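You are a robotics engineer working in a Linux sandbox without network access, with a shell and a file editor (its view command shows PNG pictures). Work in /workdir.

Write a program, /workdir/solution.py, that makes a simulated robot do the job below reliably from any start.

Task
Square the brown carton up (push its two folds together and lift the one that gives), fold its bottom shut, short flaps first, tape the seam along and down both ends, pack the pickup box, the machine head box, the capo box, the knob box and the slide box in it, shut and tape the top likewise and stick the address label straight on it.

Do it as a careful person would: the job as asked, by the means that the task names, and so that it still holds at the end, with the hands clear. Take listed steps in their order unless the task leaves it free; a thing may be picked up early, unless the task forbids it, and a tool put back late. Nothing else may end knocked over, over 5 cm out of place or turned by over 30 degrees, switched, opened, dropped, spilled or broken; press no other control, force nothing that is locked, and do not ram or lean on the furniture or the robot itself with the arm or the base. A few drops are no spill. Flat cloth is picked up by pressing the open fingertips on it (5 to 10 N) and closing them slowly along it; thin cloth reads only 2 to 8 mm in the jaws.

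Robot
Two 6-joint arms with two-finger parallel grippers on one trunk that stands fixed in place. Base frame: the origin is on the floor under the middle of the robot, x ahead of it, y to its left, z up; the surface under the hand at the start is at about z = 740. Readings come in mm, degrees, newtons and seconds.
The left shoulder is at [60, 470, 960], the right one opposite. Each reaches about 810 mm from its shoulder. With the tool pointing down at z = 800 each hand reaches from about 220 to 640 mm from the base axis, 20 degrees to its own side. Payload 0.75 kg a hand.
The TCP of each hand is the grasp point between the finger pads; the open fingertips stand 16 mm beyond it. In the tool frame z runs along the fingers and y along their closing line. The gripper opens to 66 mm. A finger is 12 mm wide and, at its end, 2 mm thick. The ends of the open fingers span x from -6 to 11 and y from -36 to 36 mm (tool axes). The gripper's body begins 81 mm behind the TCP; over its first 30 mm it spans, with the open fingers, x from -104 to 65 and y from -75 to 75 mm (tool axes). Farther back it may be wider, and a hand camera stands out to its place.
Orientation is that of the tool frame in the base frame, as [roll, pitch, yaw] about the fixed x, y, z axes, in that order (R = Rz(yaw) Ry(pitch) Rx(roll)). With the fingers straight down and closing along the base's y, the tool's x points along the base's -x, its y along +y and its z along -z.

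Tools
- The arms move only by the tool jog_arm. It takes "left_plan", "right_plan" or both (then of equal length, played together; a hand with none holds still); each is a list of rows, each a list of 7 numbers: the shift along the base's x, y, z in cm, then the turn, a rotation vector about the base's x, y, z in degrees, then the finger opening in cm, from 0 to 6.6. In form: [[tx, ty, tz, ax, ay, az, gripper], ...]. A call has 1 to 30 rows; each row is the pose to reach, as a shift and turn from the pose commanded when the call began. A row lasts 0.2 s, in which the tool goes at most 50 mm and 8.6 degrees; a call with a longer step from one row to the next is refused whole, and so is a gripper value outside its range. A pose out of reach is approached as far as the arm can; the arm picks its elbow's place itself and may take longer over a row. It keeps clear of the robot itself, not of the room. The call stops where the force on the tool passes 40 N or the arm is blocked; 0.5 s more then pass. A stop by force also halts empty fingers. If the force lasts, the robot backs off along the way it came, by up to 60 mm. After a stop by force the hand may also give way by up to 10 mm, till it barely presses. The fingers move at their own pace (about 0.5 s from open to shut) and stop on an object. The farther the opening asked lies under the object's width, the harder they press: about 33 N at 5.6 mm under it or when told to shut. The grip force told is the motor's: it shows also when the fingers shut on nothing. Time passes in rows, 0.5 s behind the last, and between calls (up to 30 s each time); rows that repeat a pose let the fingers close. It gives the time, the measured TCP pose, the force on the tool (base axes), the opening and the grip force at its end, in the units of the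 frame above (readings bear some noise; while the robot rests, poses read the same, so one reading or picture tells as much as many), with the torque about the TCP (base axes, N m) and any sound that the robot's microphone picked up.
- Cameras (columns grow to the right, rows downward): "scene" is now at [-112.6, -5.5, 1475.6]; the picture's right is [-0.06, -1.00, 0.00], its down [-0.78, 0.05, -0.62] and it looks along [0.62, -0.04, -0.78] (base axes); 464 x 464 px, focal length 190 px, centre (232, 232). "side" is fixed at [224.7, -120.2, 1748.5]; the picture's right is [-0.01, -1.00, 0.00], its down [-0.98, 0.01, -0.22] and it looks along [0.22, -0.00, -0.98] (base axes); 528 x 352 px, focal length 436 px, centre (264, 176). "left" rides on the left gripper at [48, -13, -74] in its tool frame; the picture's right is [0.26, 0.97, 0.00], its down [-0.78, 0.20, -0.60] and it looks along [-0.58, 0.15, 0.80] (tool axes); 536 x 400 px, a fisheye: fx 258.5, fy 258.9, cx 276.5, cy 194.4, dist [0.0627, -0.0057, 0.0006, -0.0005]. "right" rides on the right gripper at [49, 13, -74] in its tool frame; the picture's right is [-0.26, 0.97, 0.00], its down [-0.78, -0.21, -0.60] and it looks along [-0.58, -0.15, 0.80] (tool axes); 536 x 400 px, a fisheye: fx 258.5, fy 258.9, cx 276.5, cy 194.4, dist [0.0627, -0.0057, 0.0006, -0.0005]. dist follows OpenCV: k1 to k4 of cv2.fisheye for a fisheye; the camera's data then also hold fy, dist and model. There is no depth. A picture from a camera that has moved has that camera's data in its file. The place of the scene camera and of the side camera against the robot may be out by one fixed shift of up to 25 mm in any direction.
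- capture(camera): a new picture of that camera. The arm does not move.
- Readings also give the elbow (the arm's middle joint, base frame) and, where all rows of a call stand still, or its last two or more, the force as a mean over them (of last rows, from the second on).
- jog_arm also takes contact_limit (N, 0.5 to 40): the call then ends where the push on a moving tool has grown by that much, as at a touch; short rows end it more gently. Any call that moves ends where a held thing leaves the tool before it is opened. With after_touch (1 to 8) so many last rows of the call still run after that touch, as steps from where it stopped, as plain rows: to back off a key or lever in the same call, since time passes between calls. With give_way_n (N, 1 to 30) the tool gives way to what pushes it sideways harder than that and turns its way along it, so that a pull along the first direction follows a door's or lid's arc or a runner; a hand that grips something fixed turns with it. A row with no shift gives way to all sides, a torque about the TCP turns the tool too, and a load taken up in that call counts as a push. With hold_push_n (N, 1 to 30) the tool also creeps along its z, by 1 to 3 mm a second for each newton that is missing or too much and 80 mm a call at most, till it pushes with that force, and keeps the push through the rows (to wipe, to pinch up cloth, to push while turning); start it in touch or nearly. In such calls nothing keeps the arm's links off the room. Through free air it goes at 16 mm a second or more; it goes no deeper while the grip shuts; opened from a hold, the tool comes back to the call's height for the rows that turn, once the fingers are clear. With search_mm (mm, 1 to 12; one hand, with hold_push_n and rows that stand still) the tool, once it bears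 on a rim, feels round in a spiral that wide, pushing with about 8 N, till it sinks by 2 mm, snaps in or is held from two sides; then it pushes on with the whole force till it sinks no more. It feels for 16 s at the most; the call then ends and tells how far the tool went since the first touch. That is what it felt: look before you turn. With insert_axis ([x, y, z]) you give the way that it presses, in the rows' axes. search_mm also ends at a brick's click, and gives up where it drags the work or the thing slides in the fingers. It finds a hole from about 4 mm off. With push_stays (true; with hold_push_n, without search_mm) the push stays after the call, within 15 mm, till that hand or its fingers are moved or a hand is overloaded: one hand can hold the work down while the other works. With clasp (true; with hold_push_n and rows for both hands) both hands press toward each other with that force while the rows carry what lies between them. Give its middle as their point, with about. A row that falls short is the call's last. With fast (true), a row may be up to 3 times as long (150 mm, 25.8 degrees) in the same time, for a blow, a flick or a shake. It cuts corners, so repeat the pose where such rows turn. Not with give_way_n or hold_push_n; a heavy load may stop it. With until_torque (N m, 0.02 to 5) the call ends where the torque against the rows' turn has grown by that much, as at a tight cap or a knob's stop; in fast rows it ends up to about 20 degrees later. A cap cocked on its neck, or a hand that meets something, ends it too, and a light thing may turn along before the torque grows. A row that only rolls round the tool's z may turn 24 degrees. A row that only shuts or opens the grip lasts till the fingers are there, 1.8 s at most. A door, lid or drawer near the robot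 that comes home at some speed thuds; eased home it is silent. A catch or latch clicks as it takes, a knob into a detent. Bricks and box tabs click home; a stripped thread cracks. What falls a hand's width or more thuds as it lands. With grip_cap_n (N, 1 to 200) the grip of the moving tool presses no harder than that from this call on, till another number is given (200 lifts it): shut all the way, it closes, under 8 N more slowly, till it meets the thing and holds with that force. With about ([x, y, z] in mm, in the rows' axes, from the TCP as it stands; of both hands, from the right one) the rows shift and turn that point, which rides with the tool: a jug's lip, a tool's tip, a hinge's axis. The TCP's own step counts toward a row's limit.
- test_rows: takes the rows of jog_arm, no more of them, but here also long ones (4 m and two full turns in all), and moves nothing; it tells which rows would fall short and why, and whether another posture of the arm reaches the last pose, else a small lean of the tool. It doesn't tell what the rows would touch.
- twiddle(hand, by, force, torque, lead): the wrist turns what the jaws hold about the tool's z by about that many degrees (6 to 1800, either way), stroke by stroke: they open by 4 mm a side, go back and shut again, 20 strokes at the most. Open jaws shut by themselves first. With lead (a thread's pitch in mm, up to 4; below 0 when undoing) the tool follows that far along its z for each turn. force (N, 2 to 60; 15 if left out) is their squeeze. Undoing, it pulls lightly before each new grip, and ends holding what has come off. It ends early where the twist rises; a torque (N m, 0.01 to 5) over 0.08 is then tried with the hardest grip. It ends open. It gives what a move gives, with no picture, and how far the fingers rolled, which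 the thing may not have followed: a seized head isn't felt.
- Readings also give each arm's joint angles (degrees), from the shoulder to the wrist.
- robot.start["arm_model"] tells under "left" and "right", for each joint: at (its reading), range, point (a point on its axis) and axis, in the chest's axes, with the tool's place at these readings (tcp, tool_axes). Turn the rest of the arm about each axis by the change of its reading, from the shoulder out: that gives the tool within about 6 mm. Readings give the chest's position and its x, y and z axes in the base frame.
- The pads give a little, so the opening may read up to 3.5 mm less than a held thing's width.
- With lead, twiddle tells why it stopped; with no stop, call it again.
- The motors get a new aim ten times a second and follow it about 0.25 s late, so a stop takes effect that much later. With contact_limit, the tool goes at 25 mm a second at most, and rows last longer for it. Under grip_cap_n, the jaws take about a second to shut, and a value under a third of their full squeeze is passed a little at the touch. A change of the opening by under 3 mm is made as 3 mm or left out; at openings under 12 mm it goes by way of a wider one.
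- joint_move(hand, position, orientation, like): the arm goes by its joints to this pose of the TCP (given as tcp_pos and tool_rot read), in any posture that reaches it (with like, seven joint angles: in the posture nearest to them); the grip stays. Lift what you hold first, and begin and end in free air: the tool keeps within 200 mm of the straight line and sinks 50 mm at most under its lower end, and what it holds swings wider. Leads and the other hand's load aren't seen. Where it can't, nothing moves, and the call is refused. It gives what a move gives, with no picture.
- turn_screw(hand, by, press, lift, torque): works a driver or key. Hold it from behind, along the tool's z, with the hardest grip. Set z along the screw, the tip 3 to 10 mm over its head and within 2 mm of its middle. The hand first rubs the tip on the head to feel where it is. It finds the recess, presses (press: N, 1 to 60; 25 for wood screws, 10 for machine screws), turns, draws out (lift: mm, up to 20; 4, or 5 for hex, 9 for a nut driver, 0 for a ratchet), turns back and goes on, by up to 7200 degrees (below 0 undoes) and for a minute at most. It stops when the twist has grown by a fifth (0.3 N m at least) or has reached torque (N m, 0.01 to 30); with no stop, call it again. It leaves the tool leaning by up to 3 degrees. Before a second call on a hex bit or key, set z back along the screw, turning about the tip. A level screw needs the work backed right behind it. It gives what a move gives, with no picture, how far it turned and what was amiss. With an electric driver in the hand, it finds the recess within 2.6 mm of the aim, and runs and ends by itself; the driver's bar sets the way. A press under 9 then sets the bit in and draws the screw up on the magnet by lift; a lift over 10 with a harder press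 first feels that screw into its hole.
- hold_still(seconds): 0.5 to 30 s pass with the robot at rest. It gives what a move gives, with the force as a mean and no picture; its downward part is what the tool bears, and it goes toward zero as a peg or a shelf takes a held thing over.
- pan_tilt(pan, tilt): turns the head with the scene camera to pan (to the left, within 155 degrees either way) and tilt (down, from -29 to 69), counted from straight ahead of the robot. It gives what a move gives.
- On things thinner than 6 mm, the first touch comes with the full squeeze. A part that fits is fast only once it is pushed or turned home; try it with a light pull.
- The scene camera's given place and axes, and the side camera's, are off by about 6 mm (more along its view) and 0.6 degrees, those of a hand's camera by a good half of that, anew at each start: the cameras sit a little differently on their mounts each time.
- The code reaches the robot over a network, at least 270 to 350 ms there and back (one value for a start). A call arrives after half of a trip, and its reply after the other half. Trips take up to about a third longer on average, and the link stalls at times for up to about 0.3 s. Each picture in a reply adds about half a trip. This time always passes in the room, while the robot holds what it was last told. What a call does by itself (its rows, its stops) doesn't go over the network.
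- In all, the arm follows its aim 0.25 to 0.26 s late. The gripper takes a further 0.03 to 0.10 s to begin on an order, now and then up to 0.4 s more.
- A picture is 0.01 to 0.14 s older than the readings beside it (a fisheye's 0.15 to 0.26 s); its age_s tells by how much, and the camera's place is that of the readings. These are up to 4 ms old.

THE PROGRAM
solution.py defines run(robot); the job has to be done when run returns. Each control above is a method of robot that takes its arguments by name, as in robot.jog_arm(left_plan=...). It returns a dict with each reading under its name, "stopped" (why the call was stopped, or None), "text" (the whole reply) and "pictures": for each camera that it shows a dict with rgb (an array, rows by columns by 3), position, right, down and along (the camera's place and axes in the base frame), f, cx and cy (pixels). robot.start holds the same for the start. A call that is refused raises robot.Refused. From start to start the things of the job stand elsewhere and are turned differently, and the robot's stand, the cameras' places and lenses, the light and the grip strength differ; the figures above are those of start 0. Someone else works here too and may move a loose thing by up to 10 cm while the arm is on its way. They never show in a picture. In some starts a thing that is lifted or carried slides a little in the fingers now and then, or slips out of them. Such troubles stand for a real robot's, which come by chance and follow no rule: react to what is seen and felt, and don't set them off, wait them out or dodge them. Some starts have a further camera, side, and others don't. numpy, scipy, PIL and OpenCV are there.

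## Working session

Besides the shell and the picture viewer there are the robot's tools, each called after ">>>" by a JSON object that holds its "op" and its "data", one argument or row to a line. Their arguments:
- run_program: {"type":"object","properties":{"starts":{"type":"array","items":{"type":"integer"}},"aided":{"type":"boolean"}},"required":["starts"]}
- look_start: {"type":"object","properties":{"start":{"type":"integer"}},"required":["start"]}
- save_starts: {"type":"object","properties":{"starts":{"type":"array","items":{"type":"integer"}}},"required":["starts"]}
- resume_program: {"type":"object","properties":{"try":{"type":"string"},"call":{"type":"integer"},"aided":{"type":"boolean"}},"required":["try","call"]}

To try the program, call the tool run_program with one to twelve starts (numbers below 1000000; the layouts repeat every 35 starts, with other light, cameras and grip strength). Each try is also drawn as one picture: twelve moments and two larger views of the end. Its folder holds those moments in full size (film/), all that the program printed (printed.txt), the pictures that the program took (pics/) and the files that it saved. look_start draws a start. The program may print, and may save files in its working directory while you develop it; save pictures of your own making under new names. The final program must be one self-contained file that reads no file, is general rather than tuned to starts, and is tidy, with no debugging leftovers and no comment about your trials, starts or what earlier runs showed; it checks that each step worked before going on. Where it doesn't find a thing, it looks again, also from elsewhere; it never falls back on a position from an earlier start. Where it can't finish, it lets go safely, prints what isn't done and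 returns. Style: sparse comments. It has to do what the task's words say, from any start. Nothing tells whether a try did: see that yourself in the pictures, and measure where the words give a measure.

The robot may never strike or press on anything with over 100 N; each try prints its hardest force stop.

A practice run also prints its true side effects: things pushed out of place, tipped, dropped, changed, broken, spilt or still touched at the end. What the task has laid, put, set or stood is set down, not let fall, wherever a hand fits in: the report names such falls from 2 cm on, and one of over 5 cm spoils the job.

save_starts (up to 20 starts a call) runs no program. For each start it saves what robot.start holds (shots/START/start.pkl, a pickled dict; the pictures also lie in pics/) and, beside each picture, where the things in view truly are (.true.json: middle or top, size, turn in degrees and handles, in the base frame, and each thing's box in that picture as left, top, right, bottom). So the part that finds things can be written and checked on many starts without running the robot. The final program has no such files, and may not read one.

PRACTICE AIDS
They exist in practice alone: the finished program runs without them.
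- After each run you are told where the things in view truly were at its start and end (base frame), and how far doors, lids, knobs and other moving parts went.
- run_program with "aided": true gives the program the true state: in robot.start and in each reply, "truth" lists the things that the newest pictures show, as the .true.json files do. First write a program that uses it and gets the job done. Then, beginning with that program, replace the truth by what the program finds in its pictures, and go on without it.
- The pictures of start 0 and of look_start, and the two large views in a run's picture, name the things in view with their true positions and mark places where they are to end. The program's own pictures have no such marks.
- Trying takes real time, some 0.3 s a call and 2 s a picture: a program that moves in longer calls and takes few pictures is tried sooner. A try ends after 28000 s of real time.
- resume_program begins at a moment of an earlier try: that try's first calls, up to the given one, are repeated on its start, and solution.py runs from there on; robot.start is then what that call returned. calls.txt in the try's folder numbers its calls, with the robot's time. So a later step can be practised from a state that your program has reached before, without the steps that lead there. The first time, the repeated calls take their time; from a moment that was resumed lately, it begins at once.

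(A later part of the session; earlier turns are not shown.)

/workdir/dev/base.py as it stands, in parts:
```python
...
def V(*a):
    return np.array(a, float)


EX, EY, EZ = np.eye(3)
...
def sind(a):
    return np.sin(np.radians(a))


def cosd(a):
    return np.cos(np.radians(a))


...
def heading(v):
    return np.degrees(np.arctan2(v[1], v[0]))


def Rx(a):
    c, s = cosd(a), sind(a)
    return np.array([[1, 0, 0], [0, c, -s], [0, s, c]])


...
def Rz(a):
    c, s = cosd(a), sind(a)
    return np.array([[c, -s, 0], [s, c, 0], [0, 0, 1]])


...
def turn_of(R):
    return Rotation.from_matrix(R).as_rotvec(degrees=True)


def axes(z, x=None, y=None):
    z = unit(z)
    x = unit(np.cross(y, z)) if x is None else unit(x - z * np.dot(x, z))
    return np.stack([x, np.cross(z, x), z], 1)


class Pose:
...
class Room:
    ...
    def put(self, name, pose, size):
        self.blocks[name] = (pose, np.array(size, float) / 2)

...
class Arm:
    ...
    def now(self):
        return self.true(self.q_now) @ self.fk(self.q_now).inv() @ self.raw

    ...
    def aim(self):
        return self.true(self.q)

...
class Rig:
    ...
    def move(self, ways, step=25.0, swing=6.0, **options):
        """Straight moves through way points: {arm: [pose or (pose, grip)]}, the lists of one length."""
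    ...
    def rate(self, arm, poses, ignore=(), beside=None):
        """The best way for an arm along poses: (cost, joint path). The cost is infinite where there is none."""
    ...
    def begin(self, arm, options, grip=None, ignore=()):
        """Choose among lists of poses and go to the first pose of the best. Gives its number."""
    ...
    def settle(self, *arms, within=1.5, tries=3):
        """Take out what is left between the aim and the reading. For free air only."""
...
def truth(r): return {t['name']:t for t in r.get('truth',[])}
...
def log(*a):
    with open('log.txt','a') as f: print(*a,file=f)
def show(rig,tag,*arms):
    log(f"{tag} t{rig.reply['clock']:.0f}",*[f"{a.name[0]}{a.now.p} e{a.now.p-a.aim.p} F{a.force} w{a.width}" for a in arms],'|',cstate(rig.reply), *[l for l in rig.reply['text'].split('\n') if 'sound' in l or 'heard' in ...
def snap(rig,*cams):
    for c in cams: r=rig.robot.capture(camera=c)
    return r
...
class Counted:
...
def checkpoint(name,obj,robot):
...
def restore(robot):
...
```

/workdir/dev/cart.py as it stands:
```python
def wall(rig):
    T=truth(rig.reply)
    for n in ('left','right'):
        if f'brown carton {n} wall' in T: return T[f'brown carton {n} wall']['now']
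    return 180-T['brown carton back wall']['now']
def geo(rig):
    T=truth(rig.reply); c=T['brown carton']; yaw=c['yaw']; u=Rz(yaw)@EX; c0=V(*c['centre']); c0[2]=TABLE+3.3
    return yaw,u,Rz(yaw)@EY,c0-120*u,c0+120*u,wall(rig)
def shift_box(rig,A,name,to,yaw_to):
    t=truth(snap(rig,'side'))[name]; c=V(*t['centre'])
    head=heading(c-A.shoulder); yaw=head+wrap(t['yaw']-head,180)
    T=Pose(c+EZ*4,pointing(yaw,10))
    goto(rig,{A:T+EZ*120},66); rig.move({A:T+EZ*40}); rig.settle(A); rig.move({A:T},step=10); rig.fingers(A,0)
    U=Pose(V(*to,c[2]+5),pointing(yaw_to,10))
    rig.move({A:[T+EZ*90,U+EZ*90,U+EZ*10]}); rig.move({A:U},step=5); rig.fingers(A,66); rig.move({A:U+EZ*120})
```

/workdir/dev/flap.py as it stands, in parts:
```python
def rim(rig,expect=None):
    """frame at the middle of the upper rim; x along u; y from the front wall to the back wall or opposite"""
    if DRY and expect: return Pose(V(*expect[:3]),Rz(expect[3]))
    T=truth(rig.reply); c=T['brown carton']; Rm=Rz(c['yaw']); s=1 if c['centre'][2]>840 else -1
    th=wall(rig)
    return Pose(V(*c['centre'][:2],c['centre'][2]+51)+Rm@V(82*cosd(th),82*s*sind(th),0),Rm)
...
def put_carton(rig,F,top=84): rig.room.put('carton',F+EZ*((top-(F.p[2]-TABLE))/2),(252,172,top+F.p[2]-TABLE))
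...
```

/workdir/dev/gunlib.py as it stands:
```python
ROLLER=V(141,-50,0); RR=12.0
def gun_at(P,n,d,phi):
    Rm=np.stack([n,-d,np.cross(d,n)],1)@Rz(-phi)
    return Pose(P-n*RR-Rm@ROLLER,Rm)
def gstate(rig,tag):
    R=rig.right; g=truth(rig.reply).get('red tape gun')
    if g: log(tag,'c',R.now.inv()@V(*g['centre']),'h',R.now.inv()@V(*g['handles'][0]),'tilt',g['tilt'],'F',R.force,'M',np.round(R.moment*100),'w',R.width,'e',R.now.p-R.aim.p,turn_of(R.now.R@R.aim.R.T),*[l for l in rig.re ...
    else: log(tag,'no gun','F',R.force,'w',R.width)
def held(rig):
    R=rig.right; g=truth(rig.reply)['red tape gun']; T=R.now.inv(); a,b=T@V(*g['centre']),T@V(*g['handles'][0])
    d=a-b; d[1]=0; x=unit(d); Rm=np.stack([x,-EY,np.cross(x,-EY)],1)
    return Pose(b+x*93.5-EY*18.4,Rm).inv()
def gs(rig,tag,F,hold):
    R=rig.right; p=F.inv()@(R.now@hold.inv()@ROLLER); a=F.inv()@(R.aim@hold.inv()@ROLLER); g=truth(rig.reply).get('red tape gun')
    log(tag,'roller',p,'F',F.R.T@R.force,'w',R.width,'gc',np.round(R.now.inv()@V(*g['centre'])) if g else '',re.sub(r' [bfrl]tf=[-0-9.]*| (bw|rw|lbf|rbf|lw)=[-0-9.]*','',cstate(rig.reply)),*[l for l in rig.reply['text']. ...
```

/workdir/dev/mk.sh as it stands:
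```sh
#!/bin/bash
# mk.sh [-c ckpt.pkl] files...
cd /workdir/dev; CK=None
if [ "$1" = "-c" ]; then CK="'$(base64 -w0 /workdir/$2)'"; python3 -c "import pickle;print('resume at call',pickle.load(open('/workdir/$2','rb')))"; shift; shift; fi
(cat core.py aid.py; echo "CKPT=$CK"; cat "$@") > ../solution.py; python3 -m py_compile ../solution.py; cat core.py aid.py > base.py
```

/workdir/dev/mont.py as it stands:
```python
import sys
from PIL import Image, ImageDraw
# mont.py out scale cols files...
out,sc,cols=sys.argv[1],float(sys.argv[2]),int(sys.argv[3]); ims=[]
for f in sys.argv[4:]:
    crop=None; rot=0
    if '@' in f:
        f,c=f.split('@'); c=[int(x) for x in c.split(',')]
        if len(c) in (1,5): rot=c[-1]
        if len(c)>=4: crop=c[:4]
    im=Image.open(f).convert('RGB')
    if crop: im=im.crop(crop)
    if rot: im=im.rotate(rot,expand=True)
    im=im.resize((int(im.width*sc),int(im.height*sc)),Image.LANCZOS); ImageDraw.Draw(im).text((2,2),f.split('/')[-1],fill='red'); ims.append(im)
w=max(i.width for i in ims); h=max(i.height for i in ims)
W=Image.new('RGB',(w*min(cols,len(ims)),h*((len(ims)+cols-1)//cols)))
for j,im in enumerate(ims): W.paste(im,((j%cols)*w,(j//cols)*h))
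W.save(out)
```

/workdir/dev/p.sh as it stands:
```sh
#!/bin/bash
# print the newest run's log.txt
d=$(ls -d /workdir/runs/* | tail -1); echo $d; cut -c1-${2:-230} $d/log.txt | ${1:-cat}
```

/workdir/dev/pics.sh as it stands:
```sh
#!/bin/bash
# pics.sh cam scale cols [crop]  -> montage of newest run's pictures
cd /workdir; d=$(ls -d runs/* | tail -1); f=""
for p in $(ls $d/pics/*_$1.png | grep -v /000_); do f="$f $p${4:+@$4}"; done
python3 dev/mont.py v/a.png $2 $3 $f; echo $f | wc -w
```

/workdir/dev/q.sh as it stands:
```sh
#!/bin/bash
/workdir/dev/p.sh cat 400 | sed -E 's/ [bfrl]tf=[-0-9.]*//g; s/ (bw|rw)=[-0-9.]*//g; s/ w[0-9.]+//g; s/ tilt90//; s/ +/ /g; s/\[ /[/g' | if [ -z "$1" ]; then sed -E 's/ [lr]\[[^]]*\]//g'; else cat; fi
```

```bash
cd /workdir/dev; cat > f1.py <<'E'
def heard(rig): return [l[7:] for l in rig.reply['text'].split('\n') if 'heard' in l]
def clasp_turn(rig,K,K2,lift,keys,w=0,sq=14,ig=('carton',)):
    """K, K2: frames at the point between the hands, x from the left hand to the right"""
    L,R=rig.arms; roll=turn_of((Rz(-heading(K2.R[:,0]))@K2.R)@(Rz(-heading(K.R[:,0]))@K.R).T)[0]
    yaw,yaw2=heading(K.R[:,0]),heading(K2.R[:,0])
    def frame(t,z): return Pose(V(*(K.p+(K2.p-K.p)*t)[:2],z),Rz(yaw+(yaw2-yaw)*t)@Rx(roll*t))
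    frames=[frame(0,K.p[2]+18),frame(0.1,K.p[2]+0.8*(lift-K.p[2]))]+[frame(t,lift) for t in (0.3,0.5,0.7)]+[frame(0.9,K2.p[2]+0.7*(lift-K2.p[2])),frame(1,K2.p[2]+15)]
    end=frame(1,K2.p[2])
    def rel(arm,off,e,b,ro):
        w=Rx(b-roll/2)@EZ; z=EX*arm.side*cosd(e)-w*sind(e); Rm=axes(z,x=-w)@Rz(ro)
        return Pose(-EX*arm.side*(124+off+3*sind(e))-z*16,Rm)
    got={}
    for arm in rig.arms:
        opts=[[frame(0,K.p[2])@rel(arm,25,*k)+EZ*40,frame(0,K.p[2])@rel(arm,25,*k)]+[f@rel(arm,0,*k) for f in frames]+[end@rel(arm,0,*k),end@rel(arm,25,*k),end@rel(arm,25,*k)+EZ*40] for k in keys]
        costs=[rig.rate(arm,o,ig)[0] for o in opts]; got[arm]=keys[rig.begin(arm,opts,w,ig)]; log(arm.name,got[arm],round(min(costs),1),sum(c<1e9 for c in costs))
    both=lambda fs,off: {arm:[f@rel(arm,off,*got[arm]) for f in fs] for arm in rig.arms}
    def sh(t):
        c=truth(rig.reply).get('brown carton',{}); log(t,*[f"e{a.now.p-a.aim.p} F{a.force}" for a in rig.arms],c.get('centre'),c.get('yaw'),c.get('tilt'))
    rig.move(both([frame(0,K.p[2])],18)); rig.settle(L,R)
    rig.move(both([frame(0,K.p[2])],-sq),step=6); sh('squeezed')
    rig.move(both(frames[:4],-sq),step=10,swing=4); sh('half'); snap(rig,'scene')
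    rig.move(both(frames[4:],-sq),step=10,swing=4); sh('turned')
    rig.move(both([end],-sq),step=4); rig.move(both([end],25),step=8); sh('free'); snap(rig,'scene')
    rig.move({arm:arm.aim+EZ*40 for arm in rig.arms})
E
cat > e38.py <<'E'
def run(robot):
    robot=Counted(robot); rig=restore(robot); L,R=rig.arms
    F=rim(rig,(382,-171,922,-68)); put_carton(rig,F,8)
    keys=[(e,b,ro) for b in (0,15,-15,28,-28) for e in (46,52) for ro in (90,-90)]
    K2=Pose((390,-170,824),Rz(-75))
    clasp_turn(rig,F+-EZ*64,K2@Pose((0,0,0),Rx(-90)),740+165,keys)
    checkpoint('side',rig,robot)
    rig.room.put('carton',K2+-K2.R[:,1]*28,(250,190,170))
    clasp_turn(rig,K2,Pose((380,-185,740+66),Rz(-60)@Rx(-90)),740+130,keys)
    snap(rig,'side','scene'); show(rig,'end')
    checkpoint('upright',rig,robot)
E
./mk.sh -c runs/050_start20/ck_side.pkl cart.py flap.py gunlib.py f1.py e38.py && python3 dry.py 2>&1 | tail -2; grep "^left\|^right" /tmp/dry/log.txt
```

```text
resume at call 264
dry ok, clock 604
left (52, 0, -90) 3.6 14
right (46, 28, -90) 1.4 12
left (52, -15, 90) 10.7 5
right (52, 15, 90) 6.8 10
```

>>> {"op": "resume_program", "data": {
  "try": "runs/050_start20",
  "call": 264,
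  "aided": true
}}

```text
start 20: the program crashed; ended at 560 s after 16 calls; force stops 0; side effects: pc carton left top is still touched; picture: runs/056_start20/film.png
truly, at the start (base frame, mm): brown carton middle [449.0, -114.0, 742.0], turned -72.0 degrees; pickup box middle [465.0, 287.0, 759.0], turned 102.0 degrees; brown carton inside top [407.0, -128.0, 823.0], turned -72.0 degrees; machine head box middle [428.0, 164.0, 756.0], turned 68.0 degrees; capo box middle [327.0, 122.0, 753.0], turned 124.0 degrees; knob box middle [588.0, 58.0, 754.0], turned -26.0 degrees; slide box middle [621.0, -58.0, 756.0], turned -55.0 degrees; address label middle [580.0, 274.0, 815.0], turned -99.0 degrees; brown carton left bottom flap middle [353.0, -104.0, 748.0], turned to 0.0 degrees (shut 90.0, open 0.0); brown carton front bottom flap middle [362.0, -143.0, 742.0], turned to 0.0 degrees (shut 90.0, open 0.0); brown carton left wall middle [436.0, -76.0, 748.0], turned to 2.0 degrees (shut 90.0, open 0.0); brown carton back bottom flap middle [413.0, -295.0, 751.0], turned to 0.0 degrees (shut 90.0, open 0.0); brown carton back wall middle [499.0, -266.0, 751.0], turned to 178.0 degrees (shut 90.0, open 0.0); brown carton left top flap middle [519.0, -49.0, 748.0], turned to 0.0 degrees (shut 90.0, open 0.0); brown carton front top flap middle [536.0, -86.0, 742.0], turned to 0.0 degrees (shut 90.0, open 0.0); brown carton back top flap middle [586.0, -237.0, 751.0], turned to 0.0 degrees (shut 90.0, open 0.0)
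truly, at the end (base frame, mm): brown carton middle [331.0, -154.0, 905.0], turned -102.0 degrees; pickup box middle [465.0, 287.0, 759.0], turned 102.0 degrees; brown carton inside top [375.0, -163.0, 824.0], turned -102.0 degrees; machine head box middle [428.0, 164.0, 756.0], turned 68.0 degrees; capo box middle [327.0, 122.0, 753.0], turned 124.0 degrees; knob box middle [599.0, 59.0, 754.0], turned -21.0 degrees; slide box middle [622.0, -59.0, 756.0], turned -55.0 degrees; address label middle [580.0, 274.0, 815.0], turned -99.0 degrees; brown carton left wall middle [357.0, -31.0, 824.0], turned to 92.3 degrees (shut 90.0, open 0.0); brown carton left top flap middle [271.0, -13.0, 824.0], turned to -0.9 degrees (shut 90.0, open 0.0); brown carton left bottom flap middle [394.0, -81.0, 822.0], turned to 89.8 degrees (shut 90.0, open 0.0); brown carton right bottom flap middle [361.0, -240.0, 825.0], turned to 89.8 degrees (shut 90.0, open 0.0); brown carton front bottom flap middle [381.0, -164.0, 865.0], turned to 90.1 degrees (shut 90.0, open 0.0); brown carton right wall middle [307.0, -270.0, 823.0], turned to 92.3 degrees (shut 90.0, open 0.0); brown carton front top flap middle [242.0, -135.0, 905.0], turned to 0.8 degrees (shut 90.0, open 0.0); brown carton back bottom flap middle [382.0, -158.0, 782.0], turned to 90.0 degrees (shut 90.0, open 0.0)
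truly, parts that move: brown carton left bottom flap turns from 90 (shut) to 0 (open) degrees: 0 at the start, 0 to 89.9 on the way, 89.8 at the end; brown carton front bottom flap turns from 90 (shut) to 0 (open) degrees: 0 at the start, 0 to 90.2 on the way, 90.1 at the end; brown carton left wall turns from 90 (shut) to 0 (open) degrees: 2 at the start, 2 to 92.3 on the way, 92.3 at the end; brown carton back bottom flap turns from 90 (shut) to 0 (open) degrees: 0 at the start, 0 to 90.2 on the way, 90 at the end; brown carton back wall turns from 90 (shut) to 0 (open) degrees: 178 at the start, 87.7 to 178 on the way, 87.7 at the end; brown carton left top flap turns from 90 (shut) to 0 (open) degrees: 0 at the start, -0.9 to 1.3 on the way, -0.9 at the end; brown carton front top flap turns from 90 (shut) to 0 (open) degrees: 0 at the start, 0 to 0.8 on the way, 0.8 at the end; brown carton back top flap turns from 90 (shut) to 0 (open) degrees: 0 at the start, 0 to 0 on the way, 0 at the end
Traceback (most recent call last):
  File "solution.py", line 709, in run
    clasp_turn(rig,K2,Pose((380,-185,740+66),Rz(-60)@Rx(-90)),740+130,keys)
    ~~~~~~~~~~^^^^^^^^^^^^^^^^^^^^^^^^^^^^^^^^^^^^^^^^^^^^^^^^^^^^^^^^^^^^^
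  File "solution.py", line 691, in clasp_turn
    costs=[rig.rate(arm,o,ig)[0] for o in opts]; got[arm]=keys[rig.begin(arm,opts,w,ig)]; log(arm.name,got[arm],round(min(costs),1),sum(c<1e9 for c in costs))
                                                               ~~~~~~~~~^^^^^^^^^^^^^^^
  File "solution.py", line 431, in begin
    self.travel(arm, rated[k][1][0], grip)
    ~~~~~~~~~~~^^^^^^^^^^^^^^^^^^^^^^^^^^^
  File "solution.py", line 422, in travel
    raise Trouble(f"the {arm.name} arm doesn't get where it is sent")
<run_path>.Trouble: the left arm doesn't get where it is sent
```

```bash
cd /workdir; dev/p.sh cat 200; dev/pics.sh scene 1.8 5 170,130,350,300
```

```text
/workdir/runs/056_start20
left (52, 0, -90) 3.4 14
right (46, 28, -90) 1.4 12
squeezed e[ 1.6  5.4 -0.7] F[-7.  16.8  6. ] e[ 11.4 -14.2   1.7] F[  6.9 -12.1   0.7] [313.0, -206.0, 872.0] -68.0 90
half e[ 0.   7.7 -7.8] F[-7.9 16.  -1.7] e[  7.5 -12.7  -0.2] F[ -1.  -10.5  -0.5] [344.0, -185.0, 968.0] -72.0 134
turned e[ 0.6  8.3 -6.9] F[-7.  14.4  0.7] e[  5.6 -13.5  -0.2] F[-1.2 -9.4 -0.2] [408.0, -163.0, 916.0] -75.0 178
free e[-0.2  0.1 -0.1] F[ 4.6 -4.4 -3.1] e[-0.1 -0.4  0.9] F[-4.1  0.5  0.4] [405.0, -132.0, 906.0] -72.0 180
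CHECKPOINT side 277
STOP stopped in row 13 (left hand): the arm was blocked; the commanded pose is now the measured one []
TRAVEL MISS left stopped in row 13 (left hand): the arm was blocked; the commanded pose is now the measured one [50.7 32.1 85.2 35.2 51.1 21.1] [ 64.9  27.  101.8 -67.2  18.1 -48.4]
STOP stopped in row 6 (left hand): the arm was blocked; the commanded pose is now the measured one []
TRAVEL MISS left stopped in row 6 (left hand): the arm was blocked; the commanded pose is now the measured one [54.  28.8 87.1 25.8 47.4 20.7] [ 64.9  27.  101.8 -67.2  18.1 -48.4]
TRAVEL MISS left None [ 65.3  28.2 103.  -81.6  18.4 -32. ] [ 64.9  27.  101.8 -67.2  18.1 -48.4]
2
```

View /workdir/v/a.png

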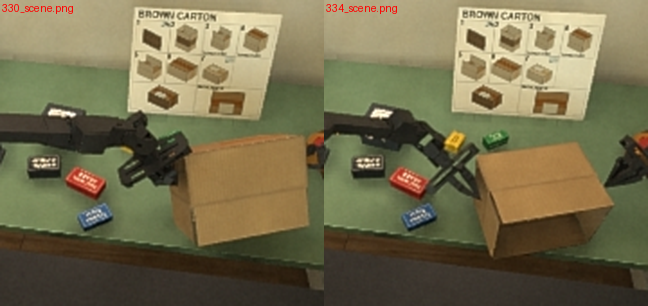

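```bash
cd /workdir; cut -c1-400 runs/039_start20/log.txt | sed -E 's/ [bfrl]tf=[-0-9.]*//g; s/ (bw|rw)=[-0-9.]*//g; s/ w[0-9.]+//g; s/ tilt90//; s/ +/ /g; s/\[ /[/g; s/ [lr]\[[^]]*\]//g' | grep -v "^ at\|CHECK" | awk 'NR<8 || NR%2==0 || NR>22' | cut -c1-170
```

```text
[380.2 -159. 922. ] -47.0
left (42, 90) [69.8 16.6 86.6 -22.8 40.2 -52.3]
left short t278 e[2.9 -1.7 12.5] F[0.3 -1. 7.4] | C[318, -218, 872] yaw-48 bbf=-0.9 fbf=-2.1 lbf=73.9 lw=87 rbf=-0.7 
right short t284 e[1.5 -0.6 5.5] F[-0.8 0.1 3.5] e[2.4 -7.5 2.8] F[3.8 -1.1 5.9] | C[310, -215, 872] yaw-49 bbf=-0.9 fbf=-1.5 lbf=84.5 lw=87.7 rbf=87.4 
wedge t285 e[1.5 -0.5 5.1] F[-0.9 0.7 4.7] e[1. -7.4 3.1] F[2.2 -1.9 6.1] | C[310, -214, 871] yaw-49 bbf=-0.9 fbf=-1.5 lbf=84.9 lw=87.6 rbf=95 
wedge t287 e[1.2 -0.3 4.4] F[-3.7 3.6 6.1] e[7.6 -14.4 1.6] F[3.9 -7.1 3.7] | C[311, -214, 872] yaw-49 bbf=-0.9 fbf=-1.5 lbf=86.3 lw=87.9 rbf=85.9 
wedge t289 e[0.6 0.2 1.6] F[-0.7 0.6 1.9] e[1.2 -5.2 6. ] F[0.8 -1.4 9.6] | C[312, -214, 871] yaw-48 bbf=-0.6 fbf=-1.5 lbf=92.2 lw=87.9 rbf=92.4 
left up t292 e[1.4 -5. 5.7] F[1.2 -1.3 12.3] | C[312, -214, 871] yaw-48 bbf=-0.4 fbf=-1.5 lbf=92.4 lw=87.9 rbf=92.6 
A t301 e[-6.7 -1.7 -2.8] F[-0.5 -12. -0.2] e[1.7 -4.6 5.7] F[2.9 1.1 10.8] | C[313, -213, 872] yaw-48 bbf=-0.1 fbf=5.9 lbf=92.5 lw=87.8 rbf=92.8 
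A t304 e[-16.5 -5.5 4.4] F[-4.6 -12.8 1.9] e[1.8 -3.8 5.7] F[4.7 3.7 9.3] | C[311, -211, 876] yaw-49 tilt91 bbf=1.6 fbf=26.3 lbf=92.9 lw=87.7 rbf=93.7 
A t307 e[-7. -3.7 11. ] F[-2. -2. 7.9] e[2.1 -3.5 5.6] F[2.6 1. 9.5] | C[312, -210, 871] yaw-49 bbf=0.3 fbf=66.6 lbf=92.5 lw=87.8 rbf=93 
A t309 e[0.6 -1.7 16.2] F[-2.3 0.6 13.3] e[1.9 -3.9 5.5] F[0.8 -1.4 9.7] | C[312, -211, 871] yaw-49 bbf=0.1 fbf=90.4 lbf=92.5 lw=87.8 rbf=93 
B 0
B t319 e[-8.4 -5.1 15.2] F[-5.7 1.2 13.2] e[2.5 -3.2 3.7] F[9.1 4.4 2.5] | C[293, -217, 873] yaw-57 tilt89 bbf=17.2 fbf=90.3 lbf=90 lw=87.8 rbf=90 
B t322 e[-8.8 -5.3 15. ] F[-3.5 -1.7 11.9] e[1.4 -2.3 9.7] F[6.7 5.5 5.6] | C[291, -217, 873] yaw-58 tilt89 bbf=50.2 fbf=90.3 lbf=90 lw=87.8 rbf=90 
B t323 e[-8. -5.1 15.1] F[-3.5 -2.1 12.1] e[-0.5 -1.8 10.1] F[4.3 4.2 5.3] | C[292, -217, 873] yaw-58 tilt89 bbf=66 fbf=90.3 lbf=90 lw=87.7 rbf=90 
B t324 e[-6.4 -4.9 15.5] F[-3.5 -1.1 11.8] e[-0.9 -2. 4.4] F[3.1 1.4 6.4] | C[293, -217, 873] yaw-58 tilt89 bbf=86.5 fbf=90.3 lbf=90 lw=87.7 rbf=90 
B t326 e[-5.6 -4.4 15.2] F[-2.2 0.8 13.2] e[-0.6 -2.1 7.4] F[3.2 -1.1 13. ] | C[294, -216, 873] yaw-58 tilt89 bbf=90.3 fbf=90.3 lbf=90 lw=87.7 rbf=90 
right off t330 e[-1.9 -3.5 15.6] F[-0.7 0.3 12.4] | C[298, -216, 873] yaw-58 tilt89 bbf=48.7 fbf=90.3 lbf=90 lw=87.6 rbf=90 
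left up t333 e[0. 1.9 0.5] F[0. 6.2 -2. ] | C[293, -210, 871] yaw-61 bbf=48.2 fbf=52.9 lbf=88.8 lw=87.6 rbf=88.7 
span t335 e[1.6 1. -0.2] F[1.7 -6.7 1. ] | C[293, -210, 871] yaw-61 bbf=48.2 fbf=52.9 lbf=88.8 lw=87.6 rbf=88.7 
span t337 e[1.2 1.4 -0. ] F[3. -7.7 -0.8] | C[293, -210, 871] yaw-61 bbf=48.2 fbf=52.9 lbf=88.8 lw=87.6 rbf=88.7 
span t339 e[1.9 2.1 1.2] F[0.9 -0.3 2.9] | C[293, -210, 871] yaw-61 bbf=48.9 fbf=52.8 lbf=88.8 lw=87.6 rbf=88.8 
span t340 e[2.8 0.7 7.7] F[1.4 0.3 5.4] | C[293, -210, 871] yaw-61 bbf=59.5 fbf=62.1 lbf=89 lw=87.6 rbf=89 
span t342 e[3.5 0. 13.1] F[0.9 -1.2 8.4] | C[286, -205, 873] yaw-61 tilt88 bbf=72.5 fbf=75.4 lbf=89.4 lw=87.6 rbf=89.3 
span t343 e[4.2 -2.2 22. ] F[-0.2 -2.2 12.4] | C[287, -206, 873] yaw-61 tilt89 bbf=85.1 fbf=84.3 lbf=89.6 lw=87.6 rbf=89.6 
```

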